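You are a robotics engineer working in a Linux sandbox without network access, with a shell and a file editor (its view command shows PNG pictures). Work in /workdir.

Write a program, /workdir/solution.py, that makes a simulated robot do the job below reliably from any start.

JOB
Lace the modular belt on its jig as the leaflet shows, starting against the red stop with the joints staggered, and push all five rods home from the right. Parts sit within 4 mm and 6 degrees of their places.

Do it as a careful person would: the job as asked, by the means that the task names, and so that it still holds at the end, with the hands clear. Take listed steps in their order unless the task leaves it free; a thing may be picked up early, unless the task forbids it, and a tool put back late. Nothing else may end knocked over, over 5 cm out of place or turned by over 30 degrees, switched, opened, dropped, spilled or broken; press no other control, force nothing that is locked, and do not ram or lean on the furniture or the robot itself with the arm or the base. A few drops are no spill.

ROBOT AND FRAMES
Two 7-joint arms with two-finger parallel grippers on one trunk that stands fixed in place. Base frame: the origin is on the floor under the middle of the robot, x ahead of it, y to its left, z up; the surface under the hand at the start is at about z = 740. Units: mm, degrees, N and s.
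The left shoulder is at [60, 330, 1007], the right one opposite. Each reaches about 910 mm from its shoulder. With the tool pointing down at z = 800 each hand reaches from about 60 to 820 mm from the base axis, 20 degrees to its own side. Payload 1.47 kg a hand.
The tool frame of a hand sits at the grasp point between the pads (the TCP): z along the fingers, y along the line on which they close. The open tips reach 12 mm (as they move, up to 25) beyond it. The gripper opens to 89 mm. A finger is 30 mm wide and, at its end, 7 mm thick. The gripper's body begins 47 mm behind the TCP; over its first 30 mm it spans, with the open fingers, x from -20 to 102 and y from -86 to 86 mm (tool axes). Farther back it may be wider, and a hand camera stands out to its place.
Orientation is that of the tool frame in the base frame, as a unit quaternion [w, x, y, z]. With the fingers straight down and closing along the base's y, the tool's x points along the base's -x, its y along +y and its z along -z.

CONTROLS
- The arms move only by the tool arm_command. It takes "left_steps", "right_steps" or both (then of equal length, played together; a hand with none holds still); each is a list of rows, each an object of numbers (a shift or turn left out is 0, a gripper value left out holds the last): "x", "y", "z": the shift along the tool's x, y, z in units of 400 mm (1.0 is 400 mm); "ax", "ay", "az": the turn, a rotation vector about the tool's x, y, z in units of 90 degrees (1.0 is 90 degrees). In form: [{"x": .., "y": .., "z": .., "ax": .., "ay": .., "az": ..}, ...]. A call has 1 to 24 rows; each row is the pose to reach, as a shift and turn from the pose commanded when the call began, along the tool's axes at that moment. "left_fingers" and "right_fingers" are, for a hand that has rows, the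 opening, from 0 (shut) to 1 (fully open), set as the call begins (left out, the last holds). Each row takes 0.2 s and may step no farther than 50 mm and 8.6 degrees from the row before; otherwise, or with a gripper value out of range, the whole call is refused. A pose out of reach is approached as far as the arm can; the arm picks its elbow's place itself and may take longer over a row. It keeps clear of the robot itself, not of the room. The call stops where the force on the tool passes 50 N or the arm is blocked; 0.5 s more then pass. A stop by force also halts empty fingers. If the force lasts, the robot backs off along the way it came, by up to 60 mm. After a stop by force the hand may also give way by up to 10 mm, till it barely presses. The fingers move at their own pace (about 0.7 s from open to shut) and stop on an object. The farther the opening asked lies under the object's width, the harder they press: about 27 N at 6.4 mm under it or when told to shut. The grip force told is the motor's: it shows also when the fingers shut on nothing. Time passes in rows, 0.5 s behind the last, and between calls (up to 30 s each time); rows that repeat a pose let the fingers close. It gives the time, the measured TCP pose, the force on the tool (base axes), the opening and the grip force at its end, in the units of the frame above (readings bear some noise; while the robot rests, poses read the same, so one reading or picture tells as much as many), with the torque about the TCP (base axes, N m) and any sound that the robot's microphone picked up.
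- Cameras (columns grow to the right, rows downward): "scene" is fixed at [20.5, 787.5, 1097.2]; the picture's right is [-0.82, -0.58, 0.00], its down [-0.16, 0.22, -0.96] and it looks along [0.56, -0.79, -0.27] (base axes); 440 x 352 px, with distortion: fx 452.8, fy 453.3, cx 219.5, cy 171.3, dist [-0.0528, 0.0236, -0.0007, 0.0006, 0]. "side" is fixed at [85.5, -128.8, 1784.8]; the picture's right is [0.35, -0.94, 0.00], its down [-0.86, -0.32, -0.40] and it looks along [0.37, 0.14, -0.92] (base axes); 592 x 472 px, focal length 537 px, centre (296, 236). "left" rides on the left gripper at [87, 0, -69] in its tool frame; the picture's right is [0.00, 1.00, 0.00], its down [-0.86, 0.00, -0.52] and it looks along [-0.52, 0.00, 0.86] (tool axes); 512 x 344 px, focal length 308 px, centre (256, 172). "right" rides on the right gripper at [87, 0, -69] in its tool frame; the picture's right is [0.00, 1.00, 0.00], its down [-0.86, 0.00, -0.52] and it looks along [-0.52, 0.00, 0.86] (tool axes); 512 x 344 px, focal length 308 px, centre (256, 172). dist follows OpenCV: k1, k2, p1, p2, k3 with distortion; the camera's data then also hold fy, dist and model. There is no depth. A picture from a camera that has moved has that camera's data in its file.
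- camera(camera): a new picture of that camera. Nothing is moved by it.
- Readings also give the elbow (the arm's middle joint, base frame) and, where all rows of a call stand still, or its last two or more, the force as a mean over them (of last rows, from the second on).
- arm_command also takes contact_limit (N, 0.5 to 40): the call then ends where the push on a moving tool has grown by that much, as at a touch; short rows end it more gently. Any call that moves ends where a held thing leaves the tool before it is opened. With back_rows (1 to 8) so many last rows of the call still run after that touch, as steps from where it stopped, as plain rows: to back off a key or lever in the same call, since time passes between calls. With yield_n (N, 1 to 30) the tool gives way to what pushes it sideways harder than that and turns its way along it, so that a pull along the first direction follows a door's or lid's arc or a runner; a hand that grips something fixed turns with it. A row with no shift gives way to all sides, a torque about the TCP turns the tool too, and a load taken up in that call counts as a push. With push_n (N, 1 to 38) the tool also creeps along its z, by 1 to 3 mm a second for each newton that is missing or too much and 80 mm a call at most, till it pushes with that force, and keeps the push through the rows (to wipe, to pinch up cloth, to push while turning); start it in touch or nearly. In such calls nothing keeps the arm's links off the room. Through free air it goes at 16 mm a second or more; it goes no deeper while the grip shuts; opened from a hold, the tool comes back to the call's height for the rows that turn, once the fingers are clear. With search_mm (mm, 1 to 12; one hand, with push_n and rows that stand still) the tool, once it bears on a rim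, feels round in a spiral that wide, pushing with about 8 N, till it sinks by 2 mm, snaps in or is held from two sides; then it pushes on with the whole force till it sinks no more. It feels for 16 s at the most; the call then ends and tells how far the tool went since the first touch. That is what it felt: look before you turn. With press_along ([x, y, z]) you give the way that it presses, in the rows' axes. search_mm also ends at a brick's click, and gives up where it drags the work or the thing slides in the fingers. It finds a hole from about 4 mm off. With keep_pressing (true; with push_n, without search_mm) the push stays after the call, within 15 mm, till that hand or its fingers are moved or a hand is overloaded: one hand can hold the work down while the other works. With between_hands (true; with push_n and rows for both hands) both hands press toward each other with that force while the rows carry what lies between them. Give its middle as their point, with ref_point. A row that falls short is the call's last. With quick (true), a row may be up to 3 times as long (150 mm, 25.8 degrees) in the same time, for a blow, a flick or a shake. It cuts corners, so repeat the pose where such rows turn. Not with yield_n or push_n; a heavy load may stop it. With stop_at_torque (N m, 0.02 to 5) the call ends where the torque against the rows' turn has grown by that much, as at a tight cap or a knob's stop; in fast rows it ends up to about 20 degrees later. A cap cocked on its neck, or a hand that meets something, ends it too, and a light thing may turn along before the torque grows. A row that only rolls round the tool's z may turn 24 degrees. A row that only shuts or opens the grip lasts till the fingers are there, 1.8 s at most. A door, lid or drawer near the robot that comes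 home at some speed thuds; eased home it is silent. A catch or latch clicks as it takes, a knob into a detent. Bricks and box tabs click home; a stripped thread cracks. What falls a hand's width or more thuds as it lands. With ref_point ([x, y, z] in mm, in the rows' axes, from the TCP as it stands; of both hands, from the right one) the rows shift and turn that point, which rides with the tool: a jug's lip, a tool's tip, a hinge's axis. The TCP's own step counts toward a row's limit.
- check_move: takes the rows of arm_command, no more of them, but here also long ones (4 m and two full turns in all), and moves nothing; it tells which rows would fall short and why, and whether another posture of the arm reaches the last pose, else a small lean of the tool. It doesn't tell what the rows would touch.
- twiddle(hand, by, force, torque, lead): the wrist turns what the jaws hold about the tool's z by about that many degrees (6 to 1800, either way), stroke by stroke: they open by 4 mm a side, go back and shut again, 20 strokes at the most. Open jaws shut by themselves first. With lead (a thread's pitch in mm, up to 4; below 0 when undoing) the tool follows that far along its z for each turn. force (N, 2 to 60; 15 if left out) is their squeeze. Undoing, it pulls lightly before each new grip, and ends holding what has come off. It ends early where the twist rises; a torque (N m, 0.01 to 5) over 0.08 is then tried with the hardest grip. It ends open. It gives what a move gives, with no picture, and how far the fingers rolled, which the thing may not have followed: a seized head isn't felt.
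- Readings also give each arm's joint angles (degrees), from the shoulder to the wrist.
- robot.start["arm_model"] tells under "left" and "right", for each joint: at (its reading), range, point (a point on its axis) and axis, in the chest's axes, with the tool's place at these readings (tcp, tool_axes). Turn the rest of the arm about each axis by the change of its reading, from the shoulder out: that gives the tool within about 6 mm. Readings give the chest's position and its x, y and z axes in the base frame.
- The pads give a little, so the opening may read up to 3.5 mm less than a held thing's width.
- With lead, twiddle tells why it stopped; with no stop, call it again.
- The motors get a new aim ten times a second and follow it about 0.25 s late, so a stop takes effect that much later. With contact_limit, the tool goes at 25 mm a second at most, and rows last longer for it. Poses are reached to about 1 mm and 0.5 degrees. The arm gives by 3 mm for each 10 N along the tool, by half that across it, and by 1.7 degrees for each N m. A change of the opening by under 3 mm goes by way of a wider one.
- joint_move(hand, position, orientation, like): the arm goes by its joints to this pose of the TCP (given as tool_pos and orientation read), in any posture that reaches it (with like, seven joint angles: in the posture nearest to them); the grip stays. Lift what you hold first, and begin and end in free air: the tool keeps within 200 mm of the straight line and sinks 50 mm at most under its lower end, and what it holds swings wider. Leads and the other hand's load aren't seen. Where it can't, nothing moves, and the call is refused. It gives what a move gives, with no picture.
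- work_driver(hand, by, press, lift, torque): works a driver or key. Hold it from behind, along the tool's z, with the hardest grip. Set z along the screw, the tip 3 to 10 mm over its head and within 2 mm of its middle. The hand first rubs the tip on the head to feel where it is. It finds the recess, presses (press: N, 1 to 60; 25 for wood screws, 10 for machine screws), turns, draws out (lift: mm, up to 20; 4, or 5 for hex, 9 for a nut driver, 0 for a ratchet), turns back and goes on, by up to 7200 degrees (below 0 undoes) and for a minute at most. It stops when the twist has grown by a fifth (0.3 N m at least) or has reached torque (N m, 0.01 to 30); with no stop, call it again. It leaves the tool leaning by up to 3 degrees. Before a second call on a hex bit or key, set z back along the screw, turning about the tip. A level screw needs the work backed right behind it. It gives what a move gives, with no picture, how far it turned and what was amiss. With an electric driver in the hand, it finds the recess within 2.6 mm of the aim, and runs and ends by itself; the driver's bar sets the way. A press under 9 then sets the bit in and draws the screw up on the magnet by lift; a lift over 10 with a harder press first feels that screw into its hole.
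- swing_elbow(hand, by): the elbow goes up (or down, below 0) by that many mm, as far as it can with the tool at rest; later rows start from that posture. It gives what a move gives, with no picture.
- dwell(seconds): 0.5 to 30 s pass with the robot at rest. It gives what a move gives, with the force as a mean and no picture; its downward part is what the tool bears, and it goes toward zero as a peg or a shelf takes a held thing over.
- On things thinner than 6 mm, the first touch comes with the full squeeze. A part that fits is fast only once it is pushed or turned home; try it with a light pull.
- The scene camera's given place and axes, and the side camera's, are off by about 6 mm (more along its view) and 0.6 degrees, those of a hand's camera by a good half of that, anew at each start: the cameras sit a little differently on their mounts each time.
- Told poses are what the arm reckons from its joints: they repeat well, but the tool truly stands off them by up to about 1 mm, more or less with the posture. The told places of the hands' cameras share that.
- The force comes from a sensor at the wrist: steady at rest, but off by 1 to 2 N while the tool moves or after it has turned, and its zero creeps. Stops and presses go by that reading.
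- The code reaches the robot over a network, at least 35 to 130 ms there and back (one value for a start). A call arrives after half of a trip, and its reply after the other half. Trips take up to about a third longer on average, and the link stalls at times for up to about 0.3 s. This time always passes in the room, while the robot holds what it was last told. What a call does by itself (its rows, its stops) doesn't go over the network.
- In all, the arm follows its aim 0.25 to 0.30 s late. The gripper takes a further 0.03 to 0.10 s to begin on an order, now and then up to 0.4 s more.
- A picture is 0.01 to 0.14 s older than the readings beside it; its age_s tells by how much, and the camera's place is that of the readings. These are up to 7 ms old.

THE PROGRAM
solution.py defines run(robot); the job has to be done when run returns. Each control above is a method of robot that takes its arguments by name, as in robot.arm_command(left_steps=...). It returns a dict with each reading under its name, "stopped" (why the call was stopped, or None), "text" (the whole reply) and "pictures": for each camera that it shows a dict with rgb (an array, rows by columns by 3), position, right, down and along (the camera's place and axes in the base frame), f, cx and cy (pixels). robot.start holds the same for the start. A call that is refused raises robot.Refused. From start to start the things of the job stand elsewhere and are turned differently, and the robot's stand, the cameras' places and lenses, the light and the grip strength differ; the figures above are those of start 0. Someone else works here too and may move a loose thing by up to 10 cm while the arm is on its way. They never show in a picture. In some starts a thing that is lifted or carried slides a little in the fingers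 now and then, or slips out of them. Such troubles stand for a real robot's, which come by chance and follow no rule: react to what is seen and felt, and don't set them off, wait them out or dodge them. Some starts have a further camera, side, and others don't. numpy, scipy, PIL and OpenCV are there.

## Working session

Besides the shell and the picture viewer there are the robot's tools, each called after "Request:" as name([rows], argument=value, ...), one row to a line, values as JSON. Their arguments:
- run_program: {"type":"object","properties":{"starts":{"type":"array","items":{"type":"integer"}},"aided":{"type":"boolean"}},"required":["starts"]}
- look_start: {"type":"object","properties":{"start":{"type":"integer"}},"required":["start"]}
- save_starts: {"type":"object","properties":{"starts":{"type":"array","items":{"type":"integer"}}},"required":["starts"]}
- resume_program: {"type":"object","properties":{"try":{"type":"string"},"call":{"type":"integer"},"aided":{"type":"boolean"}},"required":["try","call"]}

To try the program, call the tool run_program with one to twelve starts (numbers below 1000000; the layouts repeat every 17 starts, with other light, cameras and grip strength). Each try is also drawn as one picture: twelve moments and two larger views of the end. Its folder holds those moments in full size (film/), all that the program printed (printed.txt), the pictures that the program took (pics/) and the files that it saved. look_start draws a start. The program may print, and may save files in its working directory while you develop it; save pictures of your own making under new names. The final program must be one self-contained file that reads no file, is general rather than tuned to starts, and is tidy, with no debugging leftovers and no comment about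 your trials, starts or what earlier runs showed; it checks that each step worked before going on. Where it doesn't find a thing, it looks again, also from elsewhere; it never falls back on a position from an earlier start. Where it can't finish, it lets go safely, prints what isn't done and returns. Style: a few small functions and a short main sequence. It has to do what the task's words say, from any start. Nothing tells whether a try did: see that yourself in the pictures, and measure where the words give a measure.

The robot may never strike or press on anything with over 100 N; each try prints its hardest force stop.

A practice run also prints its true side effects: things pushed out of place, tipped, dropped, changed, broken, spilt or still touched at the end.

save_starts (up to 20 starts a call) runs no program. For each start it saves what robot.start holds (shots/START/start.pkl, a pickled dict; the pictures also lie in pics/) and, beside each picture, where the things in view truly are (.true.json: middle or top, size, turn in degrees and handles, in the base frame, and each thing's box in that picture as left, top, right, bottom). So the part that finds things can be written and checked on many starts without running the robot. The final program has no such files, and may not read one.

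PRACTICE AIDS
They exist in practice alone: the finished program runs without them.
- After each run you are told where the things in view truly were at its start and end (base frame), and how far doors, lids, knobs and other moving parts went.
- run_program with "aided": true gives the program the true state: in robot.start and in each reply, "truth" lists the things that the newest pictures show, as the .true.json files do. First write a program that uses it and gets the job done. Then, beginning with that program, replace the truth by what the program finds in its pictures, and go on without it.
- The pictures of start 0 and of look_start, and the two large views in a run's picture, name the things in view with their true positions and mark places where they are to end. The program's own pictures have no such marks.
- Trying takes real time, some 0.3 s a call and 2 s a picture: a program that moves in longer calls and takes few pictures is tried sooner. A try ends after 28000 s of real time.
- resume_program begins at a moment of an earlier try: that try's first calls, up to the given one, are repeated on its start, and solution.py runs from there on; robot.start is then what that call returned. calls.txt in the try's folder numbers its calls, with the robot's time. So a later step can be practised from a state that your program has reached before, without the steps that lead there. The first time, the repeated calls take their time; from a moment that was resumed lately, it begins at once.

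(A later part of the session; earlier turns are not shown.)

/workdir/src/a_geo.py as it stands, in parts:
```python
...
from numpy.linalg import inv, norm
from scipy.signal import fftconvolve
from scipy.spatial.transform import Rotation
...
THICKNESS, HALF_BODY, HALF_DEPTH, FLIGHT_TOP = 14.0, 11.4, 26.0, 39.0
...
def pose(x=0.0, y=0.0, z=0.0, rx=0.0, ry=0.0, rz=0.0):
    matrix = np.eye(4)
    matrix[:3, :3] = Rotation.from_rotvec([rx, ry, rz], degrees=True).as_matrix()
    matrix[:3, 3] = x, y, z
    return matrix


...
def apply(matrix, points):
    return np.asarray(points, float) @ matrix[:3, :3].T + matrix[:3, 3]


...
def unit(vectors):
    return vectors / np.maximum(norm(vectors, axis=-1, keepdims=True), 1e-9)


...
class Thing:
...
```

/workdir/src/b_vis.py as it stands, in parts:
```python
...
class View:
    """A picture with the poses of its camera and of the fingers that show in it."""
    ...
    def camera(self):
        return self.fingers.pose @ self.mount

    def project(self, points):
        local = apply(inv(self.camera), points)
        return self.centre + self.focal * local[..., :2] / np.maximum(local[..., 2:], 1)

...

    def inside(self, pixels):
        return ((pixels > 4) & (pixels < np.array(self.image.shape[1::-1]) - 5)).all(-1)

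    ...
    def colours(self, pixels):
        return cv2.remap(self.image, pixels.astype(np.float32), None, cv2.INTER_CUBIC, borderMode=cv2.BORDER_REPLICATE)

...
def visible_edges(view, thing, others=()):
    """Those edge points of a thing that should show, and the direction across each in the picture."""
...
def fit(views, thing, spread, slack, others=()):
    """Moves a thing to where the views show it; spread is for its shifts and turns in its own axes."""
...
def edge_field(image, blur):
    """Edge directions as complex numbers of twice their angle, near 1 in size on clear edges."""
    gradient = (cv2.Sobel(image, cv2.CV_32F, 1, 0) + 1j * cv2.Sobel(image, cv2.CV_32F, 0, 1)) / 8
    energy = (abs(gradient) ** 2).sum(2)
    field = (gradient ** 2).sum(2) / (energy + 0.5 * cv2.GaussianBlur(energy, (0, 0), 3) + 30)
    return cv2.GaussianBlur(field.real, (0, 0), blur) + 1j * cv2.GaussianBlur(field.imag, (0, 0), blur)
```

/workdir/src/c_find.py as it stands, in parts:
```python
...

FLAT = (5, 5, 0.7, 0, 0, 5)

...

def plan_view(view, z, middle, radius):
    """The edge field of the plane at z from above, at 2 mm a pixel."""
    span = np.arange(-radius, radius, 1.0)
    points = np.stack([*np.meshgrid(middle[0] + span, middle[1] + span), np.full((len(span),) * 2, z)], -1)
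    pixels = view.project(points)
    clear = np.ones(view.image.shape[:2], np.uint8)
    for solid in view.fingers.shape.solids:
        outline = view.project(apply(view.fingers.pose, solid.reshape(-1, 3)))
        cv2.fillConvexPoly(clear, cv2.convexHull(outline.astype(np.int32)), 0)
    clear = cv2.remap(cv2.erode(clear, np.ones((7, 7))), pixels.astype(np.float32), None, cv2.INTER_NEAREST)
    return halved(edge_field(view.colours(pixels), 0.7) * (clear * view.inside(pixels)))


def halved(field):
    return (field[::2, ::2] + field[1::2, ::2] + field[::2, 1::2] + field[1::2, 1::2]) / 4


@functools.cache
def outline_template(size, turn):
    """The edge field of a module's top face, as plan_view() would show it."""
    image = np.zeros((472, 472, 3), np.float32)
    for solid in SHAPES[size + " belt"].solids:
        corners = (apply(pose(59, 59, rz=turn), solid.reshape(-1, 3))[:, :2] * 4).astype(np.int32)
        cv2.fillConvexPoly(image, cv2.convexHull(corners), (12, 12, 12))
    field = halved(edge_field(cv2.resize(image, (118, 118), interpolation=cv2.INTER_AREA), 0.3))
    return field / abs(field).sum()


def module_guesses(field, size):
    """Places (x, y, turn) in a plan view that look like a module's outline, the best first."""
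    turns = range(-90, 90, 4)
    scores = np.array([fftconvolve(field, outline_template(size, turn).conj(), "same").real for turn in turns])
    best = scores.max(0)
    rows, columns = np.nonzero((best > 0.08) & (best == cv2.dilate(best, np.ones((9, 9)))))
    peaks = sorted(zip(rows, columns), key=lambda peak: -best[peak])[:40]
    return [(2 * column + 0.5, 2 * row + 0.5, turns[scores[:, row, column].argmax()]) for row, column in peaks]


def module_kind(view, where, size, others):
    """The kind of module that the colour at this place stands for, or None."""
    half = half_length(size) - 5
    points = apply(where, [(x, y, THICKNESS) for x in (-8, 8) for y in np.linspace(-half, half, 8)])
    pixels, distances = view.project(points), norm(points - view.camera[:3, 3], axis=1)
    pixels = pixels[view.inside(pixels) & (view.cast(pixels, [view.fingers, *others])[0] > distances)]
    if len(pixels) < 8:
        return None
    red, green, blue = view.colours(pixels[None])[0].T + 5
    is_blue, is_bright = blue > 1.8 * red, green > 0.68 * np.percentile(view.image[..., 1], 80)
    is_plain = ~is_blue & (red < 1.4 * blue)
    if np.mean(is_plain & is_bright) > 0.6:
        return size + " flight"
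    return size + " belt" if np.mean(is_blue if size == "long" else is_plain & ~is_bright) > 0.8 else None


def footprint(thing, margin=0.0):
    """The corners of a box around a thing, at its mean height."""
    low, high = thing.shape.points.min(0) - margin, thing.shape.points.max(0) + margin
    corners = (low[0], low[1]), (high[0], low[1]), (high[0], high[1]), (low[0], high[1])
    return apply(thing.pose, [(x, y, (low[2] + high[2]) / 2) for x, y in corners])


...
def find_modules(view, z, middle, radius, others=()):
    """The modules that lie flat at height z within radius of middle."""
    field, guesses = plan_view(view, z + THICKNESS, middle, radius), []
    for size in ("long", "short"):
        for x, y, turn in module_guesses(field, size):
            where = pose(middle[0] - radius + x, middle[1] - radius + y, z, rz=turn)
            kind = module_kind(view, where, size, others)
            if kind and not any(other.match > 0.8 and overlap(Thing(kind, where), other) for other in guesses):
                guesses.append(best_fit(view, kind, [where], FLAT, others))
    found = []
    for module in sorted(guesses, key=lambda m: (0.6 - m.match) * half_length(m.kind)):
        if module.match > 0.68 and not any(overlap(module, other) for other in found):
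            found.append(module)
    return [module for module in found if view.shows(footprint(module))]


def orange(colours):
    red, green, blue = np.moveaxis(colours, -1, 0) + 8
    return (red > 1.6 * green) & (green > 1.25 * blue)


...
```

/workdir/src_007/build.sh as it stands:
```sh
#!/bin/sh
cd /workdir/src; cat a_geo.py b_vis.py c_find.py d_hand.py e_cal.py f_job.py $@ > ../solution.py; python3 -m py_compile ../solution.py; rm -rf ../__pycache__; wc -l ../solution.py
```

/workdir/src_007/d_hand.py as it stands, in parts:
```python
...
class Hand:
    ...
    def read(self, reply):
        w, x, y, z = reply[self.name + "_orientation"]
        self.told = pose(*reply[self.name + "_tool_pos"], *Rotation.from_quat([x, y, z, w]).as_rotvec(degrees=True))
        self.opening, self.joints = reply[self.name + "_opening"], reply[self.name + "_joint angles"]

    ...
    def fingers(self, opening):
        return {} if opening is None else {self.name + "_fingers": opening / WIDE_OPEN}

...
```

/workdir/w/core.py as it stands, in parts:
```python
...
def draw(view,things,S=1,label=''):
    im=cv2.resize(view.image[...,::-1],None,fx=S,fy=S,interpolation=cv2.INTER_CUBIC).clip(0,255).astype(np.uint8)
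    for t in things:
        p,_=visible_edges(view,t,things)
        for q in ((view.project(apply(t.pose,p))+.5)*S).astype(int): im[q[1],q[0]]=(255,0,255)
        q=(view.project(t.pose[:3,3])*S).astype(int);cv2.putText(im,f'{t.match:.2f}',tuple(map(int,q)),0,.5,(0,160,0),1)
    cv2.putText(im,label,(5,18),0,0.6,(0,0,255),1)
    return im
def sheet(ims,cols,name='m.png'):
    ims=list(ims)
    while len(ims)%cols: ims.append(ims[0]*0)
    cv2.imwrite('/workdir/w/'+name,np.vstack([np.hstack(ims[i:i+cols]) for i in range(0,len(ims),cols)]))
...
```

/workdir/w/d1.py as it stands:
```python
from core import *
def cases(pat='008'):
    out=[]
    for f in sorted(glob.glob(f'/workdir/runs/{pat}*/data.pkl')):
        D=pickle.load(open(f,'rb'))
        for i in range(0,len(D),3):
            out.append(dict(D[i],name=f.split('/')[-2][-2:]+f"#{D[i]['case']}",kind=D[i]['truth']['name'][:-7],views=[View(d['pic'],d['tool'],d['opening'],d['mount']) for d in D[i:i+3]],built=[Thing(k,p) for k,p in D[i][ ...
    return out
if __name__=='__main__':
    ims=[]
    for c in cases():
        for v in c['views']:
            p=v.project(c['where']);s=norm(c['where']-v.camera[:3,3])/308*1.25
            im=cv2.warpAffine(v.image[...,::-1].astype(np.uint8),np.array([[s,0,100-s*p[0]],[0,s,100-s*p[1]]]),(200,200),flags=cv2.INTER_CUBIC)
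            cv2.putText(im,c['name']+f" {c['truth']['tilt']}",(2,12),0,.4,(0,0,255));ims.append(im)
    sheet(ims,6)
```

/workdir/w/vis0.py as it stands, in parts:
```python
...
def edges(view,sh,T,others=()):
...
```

View /workdir/start0/pics/000_side.png

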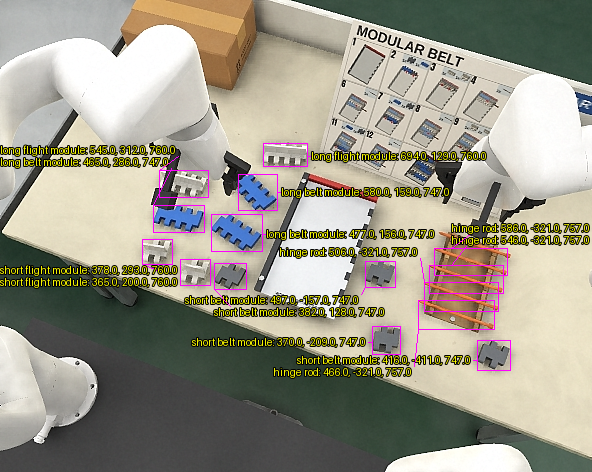

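```bash
cd /workdir/src && python3 - <<'E'
import re
s=open('c_find.py').read()
a=s.index('def plan_view');b=s.index('def halved')
s=s[:a]+'''def plan_view(view, plane, radius, known=()):
    """The edge field around the origin of a plane, at 2 mm a pixel, without the fingers and the known edges."""
    span = np.arange(-radius, radius) - 0.5
    pixels = view.project(apply(plane, np.stack(np.meshgrid(span, span, 0), -1)[:, :, 0]))
    clear = np.ones(view.image.shape[:2], np.uint8)
    for solid in view.fingers.shape.solids:
        outline = view.project(apply(view.fingers.pose, solid.reshape(-1, 3)))
        cv2.fillConvexPoly(clear, cv2.convexHull(outline.astype(np.int32)), 0)
    clear = cv2.erode(clear, np.ones((3, 3)))
    for thing in known:
        column, row = np.rint(view.project(apply(thing.pose, visible_edges(view, thing, known)[0]))).astype(int).T
        clear[row, column] = 0
    clear = cv2.remap(cv2.erode(clear, np.ones((5, 5))), pixels.astype(np.float32), None, cv2.INTER_NEAREST)
    return halved(edge_field(view.colours(pixels), 0.7) * (clear * view.inside(pixels)))


'''+s[b:]
s=s.replace('''    return [(2 * column + 0.5, 2 * row + 0.5, turns[scores[:, row, column].argmax()]) for row, column in peaks]''','''    return [pose(2 * column - len(field), 2 * row - len(field), rz=turns[scores[:, row, column].argmax()])
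            for row, column in peaks]''')
s=s.replace('"""Places (x, y, turn) in a plan view that look like','"""Poses in a plan view that look like')
s=s.replace('''    field, guesses = plan_view(view, z + THICKNESS, middle, radius), []
    for size in ("long", "short"):
        for x, y, turn in module_guesses(field, size):
            where = pose(middle[0] - radius + x, middle[1] - radius + y, z, rz=turn)
''','''    field, guesses = plan_view(view, pose(*middle[:2], z + THICKNESS), radius), []
    for size in ("long", "short"):
        for guess in module_guesses(field, size):
            where = pose(*middle[:2], z) @ guess
''')
a=s.index('def orange')
s=s[:a]+'''@functools.cache
def aspects(kind, count=90):
    """A module seen from all round: its pose across the line of sight, and its edge points and their directions."""
    view = View({"rgb": np.zeros((150, 150, 3)), "f": 220, "cx": 75, "cy": 75}, pose(z=-900), 0, pose(z=680))
    found = []
    for k in range(count):
        where = pose(rx=np.degrees(np.arccos(2 * k / (count - 1) - 1))) @ pose(z=-THICKNESS / 2, rz=68.75 * k)
        points, across = visible_edges(view, Thing(kind, where))
        found.append((where, (view.project(apply(where, points)) - view.centre) @ [1, 1j], across @ [1, 1j]))
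    return found


def tumbled_guesses(view, kind, planes, known):
    """Poses of a module, lying any way round with its middle on one of the planes, the best first."""
    size, spins, guesses = 120, np.arange(0, 360, 6), []
    spectra = [fft2(plan_view(view, plane, size, known).astype(np.complex64)) for plane in planes]
    turned = np.exp(1j * np.radians(spins))[:, None]
    for where, points, across in aspects(kind):
        templates, cells = np.zeros((len(spins), size, size), np.complex64), np.rint(turned * points / 2)
        np.add.at(templates, (spins[:, None] // 6, cells.imag.astype(int), cells.real.astype(int)),
                  (turned * across) ** 2 / np.sqrt(len(points)))
        templates = fft2(templates).conj()
        for plane, spectrum in zip(planes, spectra):
            scores = ifft2(spectrum * templates).real
            spin, row, column = np.unravel_index(scores.argmax(), scores.shape)
            guesses.append((scores.max(), plane @ pose(2 * column - size, 2 * row - size), pose(rz=spins[spin]) @ where))
    guesses.sort(key=lambda guess: -guess[0])
    return [view.facing(spot) @ where for _, spot, where in guesses]


def find_tumbled(view, kind, point, known):
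    """The module of this kind, other than the known things, that lies near the point in any way, or None."""
    gaze = view.facing(pose(*point - view.camera[:3, 3]) @ view.camera)
    found = []
    for guess in tumbled_guesses(view, kind, [gaze @ pose(z=z) for z in range(-50, 51, 20)], known)[:30]:
        module = Thing(kind, guess)
        for slack in (5, 3):
            fit([view], module, FREE, slack)
        found.append(module)
    return found


'''+s[a:]
s=s.replace('FLAT = (5, 5, 0.7, 0, 0, 5)','FLAT, FREE = (5, 5, 0.7, 0, 0, 5), (8, 8, 8, 8, 8, 8)')
open('c_find.py','w').write(s)
s=open('a_geo.py').read()
s=s.replace('from scipy.signal','from scipy.fft import fft2, ifft2\nfrom scipy.signal')
open('a_geo.py','w').write(s)
s=open('b_vis.py').read()
s=s.replace('''    def inside(self''','''    def facing(self, frame):
        """The frame, tipped so that its z axis lies along the line of sight."""
        axis = np.cross((0, 0, 1), -unit(apply(inv(frame), self.camera[:3, 3])))
        return frame @ pose(0, 0, 0, *unit(axis) * np.degrees(np.arcsin(norm(axis))))

    def inside(self''')
open('b_vis.py','w').write(s)
E
cd ../w && cat > d2.py <<'E'
from d1 import *
import sys
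ims=[]
for c in cases():
    for v in c['views'][1:2]:
        t0=time.time()
        rng=np.random.default_rng(1)
        F=find_tumbled(v,c['kind'],np.r_[c['where'][:2]+rng.uniform(-30,30,2),-5],c['built'])
        out=[]
        for i,m in sorted(enumerate(F),key=lambda im:-im[1].match)[:4]:
            out.append(f"[{i} m{m.match:.2f} n{len(visible_edges(v,m)[0])} d{norm(footprint(m).mean(0)-c['where']):.0f} t{np.degrees(np.arccos(m.pose[2,2])):.0f}]")
        print(c['name'],c['kind'],c['truth']['tilt'],*out,f'{time.time()-t0:.0f}s',flush=True)
        ims.append(draw(v,[max(F,key=lambda m:m.match)],.75,c['name']))
sheet(ims,4)
E
python3 d2.py
```

```text
17#212 short belt 6 [5 m0.97 n230 d2 t7] [22 m0.97 n230 d2 t7] [25 m0.97 n230 d2 t7] [29 m0.97 n230 d2 t7] 7s
19#106 short flight 0 [2 m0.94 n324 d2 t0] [16 m0.93 n324 d2 t0] [29 m0.74 n256 d124 t1] [10 m0.65 n238 d11 t20] 6s
19#126 short flight 26 [26 m0.89 n271 d68 t0] [15 m0.89 n271 d68 t0] [0 m0.88 n271 d68 t0] [1 m0.88 n271 d68 t0] 6s
20#30 long belt 0 [15 m0.96 n413 d1 t0] [27 m0.96 n413 d1 t0] [22 m0.74 n408 d13 t180] [25 m0.54 n280 d112 t109] 6s
20#360 long belt 7 [16 m0.49 n467 d93 t70] [24 m0.49 n366 d142 t74] [12 m0.48 n181 d63 t54] [13 m0.47 n439 d116 t104] 7s
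21#252 short belt 6 [28 m0.93 n230 d3 t7] [10 m0.93 n230 d3 t7] [15 m0.53 n269 d65 t78] [5 m0.50 n244 d39 t78] 9s
22#64 short belt 159 [11 m0.87 n269 d2 t160] [0 m0.80 n217 d69 t0] [21 m0.51 n324 d94 t65] [2 m0.51 n234 d118 t132] 7s
22#250 short belt 180 [5 m0.92 n266 d1 t180] [18 m0.92 n266 d1 t180] [21 m0.92 n266 d1 t180] [1 m0.92 n266 d1 t180] 7s
26#29 long belt 7 [3 m0.94 n341 d1 t8] [15 m0.52 n469 d83 t59] [13 m0.51 n483 d84 t63] [25 m0.49 n451 d113 t79] 7s
27#26 long belt 7 [0 m0.54 n307 d90 t53] [5 m0.53 n252 d77 t114] [19 m0.53 n290 d76 t61] [1 m0.52 n436 d108 t51] 7s
29#29 long belt 8 [0 m0.63 n235 d113 t126] [23 m0.59 n413 d112 t57] [29 m0.58 n377 d91 t137] [17 m0.56 n399 d103 t56] 7s
32#186 long belt 29 [1 m0.96 n349 d1 t29] [27 m0.96 n349 d1 t29] [14 m0.96 n349 d1 t29] [18 m0.79 n349 d11 t151] 6s
32#297 short belt 180 [29 m1.00 n222 d1 t180] [2 m0.99 n222 d1 t180] [5 m0.99 n222 d1 t180] [6 m0.99 n222 d1 t180] 7s
32#410 long flight 9 [23 m0.93 n450 d1 t9] [8 m0.61 n561 d3 t13] [12 m0.60 n561 d3 t13] [2 m0.58 n613 d95 t107] 9s
33#498 long belt 11 [15 m0.96 n341 d1 t12] [0 m0.47 n443 d95 t53] [10 m0.47 n433 d85 t127] [18 m0.47 n477 d107 t51] 8s
```

View /workdir/w/m.png

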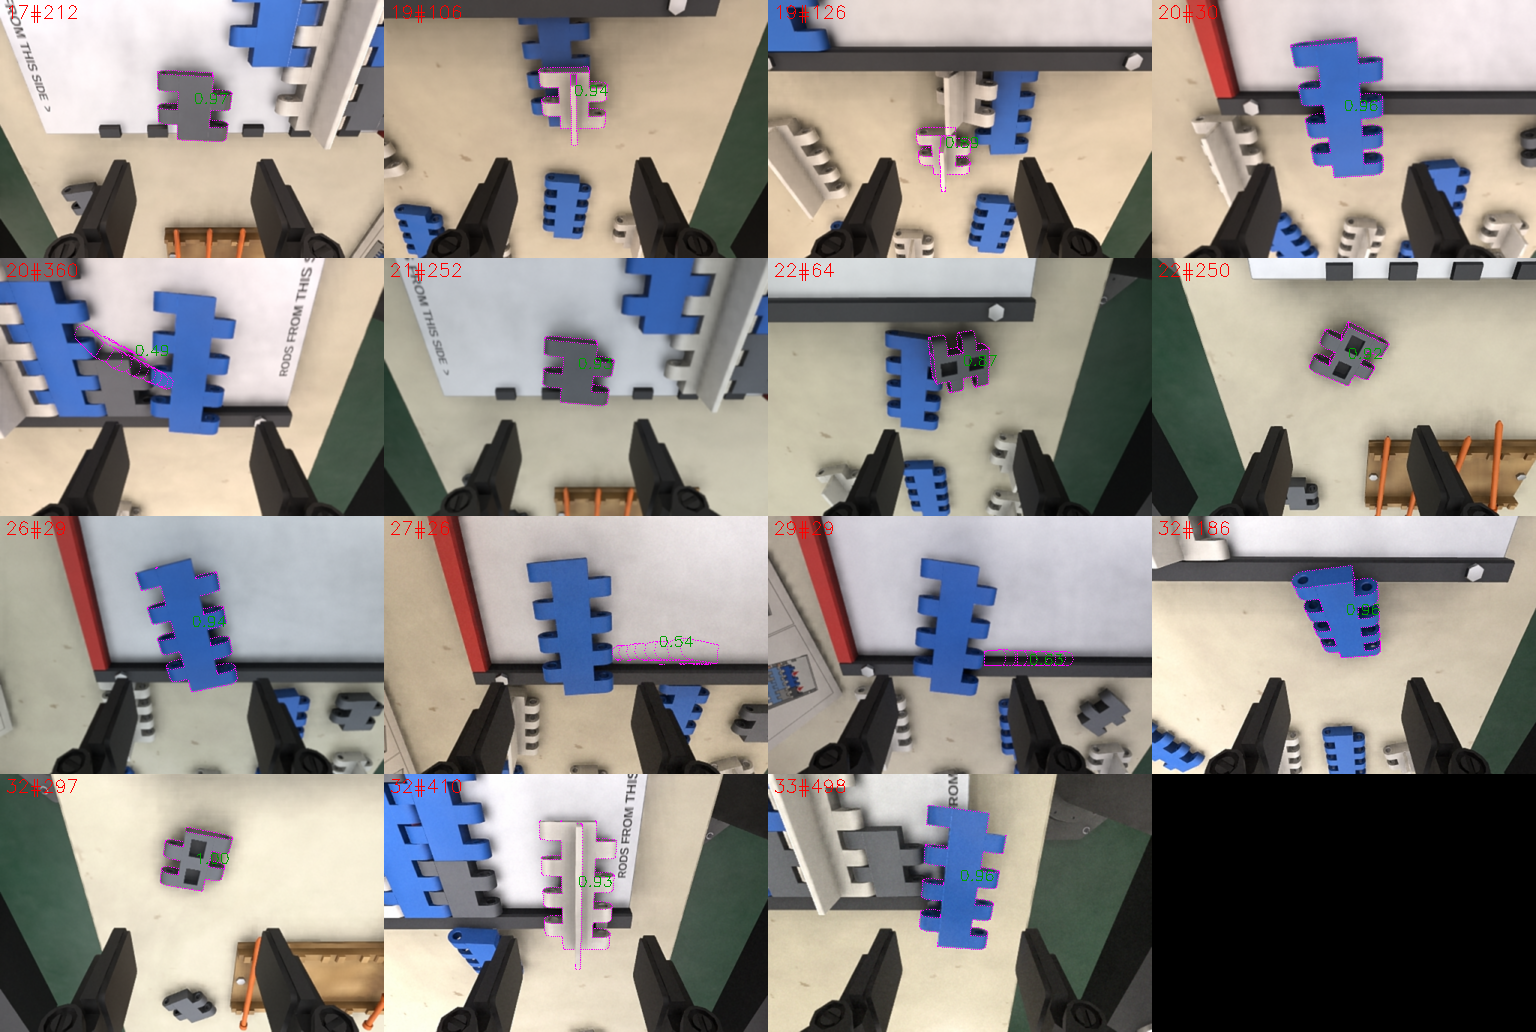

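```bash
cd /workdir/src && python3 - <<'E'
s=open('c_find.py').read()
s=s.replace('''        np.add.at(templates, (spins[:, None] // 6, cells.imag.astype(int), cells.real.astype(int)),
                  (turned * across) ** 2 / np.sqrt(len(points)))
        templates = fft2(templates).conj()
''','''        templates[spins[:, None] // 6, cells.imag.astype(int), cells.real.astype(int)] = (turned * across) ** 2
        templates = fft2(templates / abs(templates).sum((1, 2), keepdims=True) ** POW).conj()
''').replace('FLAT, FREE','POW=0.7\nFLAT, FREE').replace('"f": 220','"f": 190').replace('pose(z=680)','pose(z=710)')
open('c_find.py','w').write(s)
E
cd ../w && cat > d2.py <<'E'
from d1 import *
import sys,core
from multiprocessing import Pool
C=cases()
def one(a):
    c=C[a[0]];v=c['views'][a[1]];res=[]
    for P in (0.5,0.75):
        core.POW=P
        rng=np.random.default_rng(a[0])
        F=find_tumbled(v,c['kind'],np.r_[c['where'][:2]+rng.uniform(-30,30,2),-5],c['built'])
        good=[i for i,m in enumerate(F) if norm(footprint(m).mean(0)-c['where'])<6 and abs(np.degrees(np.arccos(m.pose[2,2]))-c['truth']['tilt'])<4 and m.match>0.7]
        bad=max([m for i,m in enumerate(F) if i not in good],key=lambda m:m.match)
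        res.append(f"{str(good[:3]):12s} {max([F[i].match for i in good],default=0):.2f} bad {bad.match:.2f} d{norm(footprint(bad).mean(0)-c['where']):3.0f}")
    return f"{c['name']:7s}{c['kind']:13s}{c['truth']['tilt']:4d} v{a[1]} "+' | '.join(res)
for r in Pool(2).imap(one,[(i,j) for i in range(len(C)) for j in (1,2,0)]): print(r,flush=True)
E
OMP_NUM_THREADS=1 OPENBLAS_NUM_THREADS=1 python3 d2.py
```

```text
17#212 short belt      6 v1 [0, 1, 2]    0.97 bad 0.65 d 23 | [2, 8, 9]    0.97 bad 0.78 d 21
17#212 short belt      6 v2 [0, 1, 5]    0.95 bad 0.81 d 51 | [5, 7, 10]   0.95 bad 0.81 d 51
17#212 short belt      6 v0 []           0.00 bad 0.65 d141 | []           0.00 bad 0.88 d 61
19#106 short flight    0 v1 [3, 6, 14]   0.94 bad 0.74 d124 | [6, 11, 24]  0.94 bad 0.74 d124
19#106 short flight    0 v2 [1, 4, 5]    0.90 bad 0.61 d 14 | [1, 4, 5]    0.88 bad 0.64 d 16
19#106 short flight    0 v0 [0, 1, 8]    0.86 bad 0.79 d 55 | [0, 1, 11]   0.86 bad 0.79 d 55
19#126 short flight   26 v1 [4, 20]      0.73 bad 0.89 d 68 | [6]          0.73 bad 0.89 d 68
19#126 short flight   26 v2 [0, 3, 10]   1.00 bad 0.88 d 68 | [0, 1, 19]   1.00 bad 0.64 d  1
19#126 short flight   26 v0 [17, 18, 20] 0.83 bad 0.92 d 69 | [17, 22, 24] 0.83 bad 0.92 d 68
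20#30  long belt       0 v1 [2, 3, 4]    0.96 bad 0.75 d 23 | [7, 8, 11]   0.96 bad 0.75 d 23
20#30  long belt       0 v2 [0, 3, 8]    0.90 bad 0.70 d 12 | [0, 13, 21]  0.90 bad 0.70 d 12
20#30  long belt       0 v0 [0, 1, 2]    0.91 bad 0.70 d 13 | [0, 4, 5]    0.90 bad 0.87 d 74
20#360 long belt       7 v1 [0, 1, 2]    0.96 bad 0.81 d 12 | [5, 7, 9]    0.96 bad 0.81 d 12
20#360 long belt       7 v2 [1, 2, 3]    0.85 bad 0.71 d 13 | [1, 5, 6]    0.85 bad 0.73 d128
20#360 long belt       7 v0 []           0.00 bad 0.90 d 56 | []           0.00 bad 0.90 d 56
21#252 short belt      6 v1 [0, 1, 2]    0.93 bad 0.61 d 20 | [0, 2, 6]    0.93 bad 0.69 d 89
21#252 short belt      6 v2 [0, 2, 22]   0.94 bad 0.77 d 59 | [3, 12]      0.94 bad 0.82 d130
21#252 short belt      6 v0 [12]         0.90 bad 0.94 d 17 | []           0.00 bad 0.94 d 17
22#64  short belt    159 v1 [1, 6, 20]   0.87 bad 0.81 d 69 | [1, 17]      0.87 bad 0.80 d 69
22#64  short belt    159 v2 [0, 4, 6]    0.97 bad 0.83 d 59 | [0, 10, 15]  0.97 bad 0.83 d 59
22#64  short belt    159 v0 [2, 4, 13]   0.92 bad 0.81 d 69 | [2, 5, 27]   0.92 bad 0.81 d 69
22#250 short belt    180 v1 [0, 1, 2]    0.93 bad 0.75 d 11 | [0, 1, 2]    0.92 bad 0.77 d 20
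22#250 short belt    180 v2 [0, 1, 2]    0.97 bad 0.65 d 15 | [0, 1, 2]    0.97 bad 0.72 d 94
22#250 short belt    180 v0 [0, 1, 2]    0.98 bad 0.75 d 26 | [0, 1, 2]    0.98 bad 0.77 d123
26#29  long belt       7 v1 [0, 1, 3]    0.94 bad 0.77 d 12 | [3, 10, 16]  0.94 bad 0.73 d 12
26#29  long belt       7 v2 [0, 10, 13]  0.89 bad 0.74 d 95 | [1]          0.88 bad 0.74 d 95
26#29  long belt       7 v0 []           0.00 bad 0.98 d183 | []           0.00 bad 0.82 d165
27#26  long belt       7 v1 [0, 1, 2]    0.96 bad 0.83 d 12 | [0, 2, 3]    0.96 bad 0.83 d 12
27#26  long belt       7 v2 [1, 3, 5]    0.93 bad 0.73 d 12 | [2, 6, 16]   0.93 bad 0.73 d 12
27#26  long belt       7 v0 []           0.00 bad 0.75 d 92 | []           0.00 bad 0.79 d 90
29#29  long belt       8 v1 [0, 1, 2]    0.97 bad 0.76 d 13 | [0, 3, 4]    0.97 bad 0.76 d 13
29#29  long belt       8 v2 [2, 5, 10]   0.93 bad 0.74 d 12 | [6, 21, 29]  0.93 bad 0.74 d 12
29#29  long belt       8 v0 []           0.00 bad 0.88 d 93 | []           0.00 bad 0.91 d 40
32#186 long belt      29 v1 [0, 4, 6]    0.96 bad 0.79 d 11 | [1, 15, 16]  0.96 bad 0.79 d 11
32#186 long belt      29 v2 [1, 3, 6]    0.95 bad 0.76 d 13 | [1, 13, 20]  0.95 bad 0.76 d 13
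32#186 long belt      29 v0 [1, 4, 6]    0.97 bad 0.81 d 14 | [1, 5, 8]    0.97 bad 0.81 d 14
32#297 short belt    180 v1 [0, 1, 2]    1.00 bad 0.77 d 13 | [0, 1, 2]    1.00 bad 0.87 d 20
32#297 short belt    180 v2 [0, 1, 2]    0.98 bad 0.61 d 82 | [0, 1, 2]    0.98 bad 0.81 d138
32#297 short belt    180 v0 [0, 1, 2]    0.93 bad 0.77 d 23 | [0, 1, 2]    0.93 bad 0.77 d 23
32#410 long flight     9 v1 [3, 4]       0.93 bad 0.65 d  1 | [1, 3]       0.93 bad 0.60 d  2
32#410 long flight     9 v2 [0, 1, 2]    0.90 bad 0.57 d  5 | [0, 1, 4]    0.90 bad 0.65 d 24
32#410 long flight     9 v0 []           0.00 bad 0.75 d133 | []           0.00 bad 0.75 d133
33#498 long belt      11 v1 [1, 2, 4]    0.96 bad 0.85 d 12 | [0, 10, 11]  0.96 bad 0.85 d 12
33#498 long belt      11 v2 [4]          0.91 bad 0.75 d 12 | [21]         0.91 bad 0.75 d 12
33#498 long belt      11 v0 []           0.00 bad 0.65 d 45 | []           0.00 bad 0.65 d 45
```

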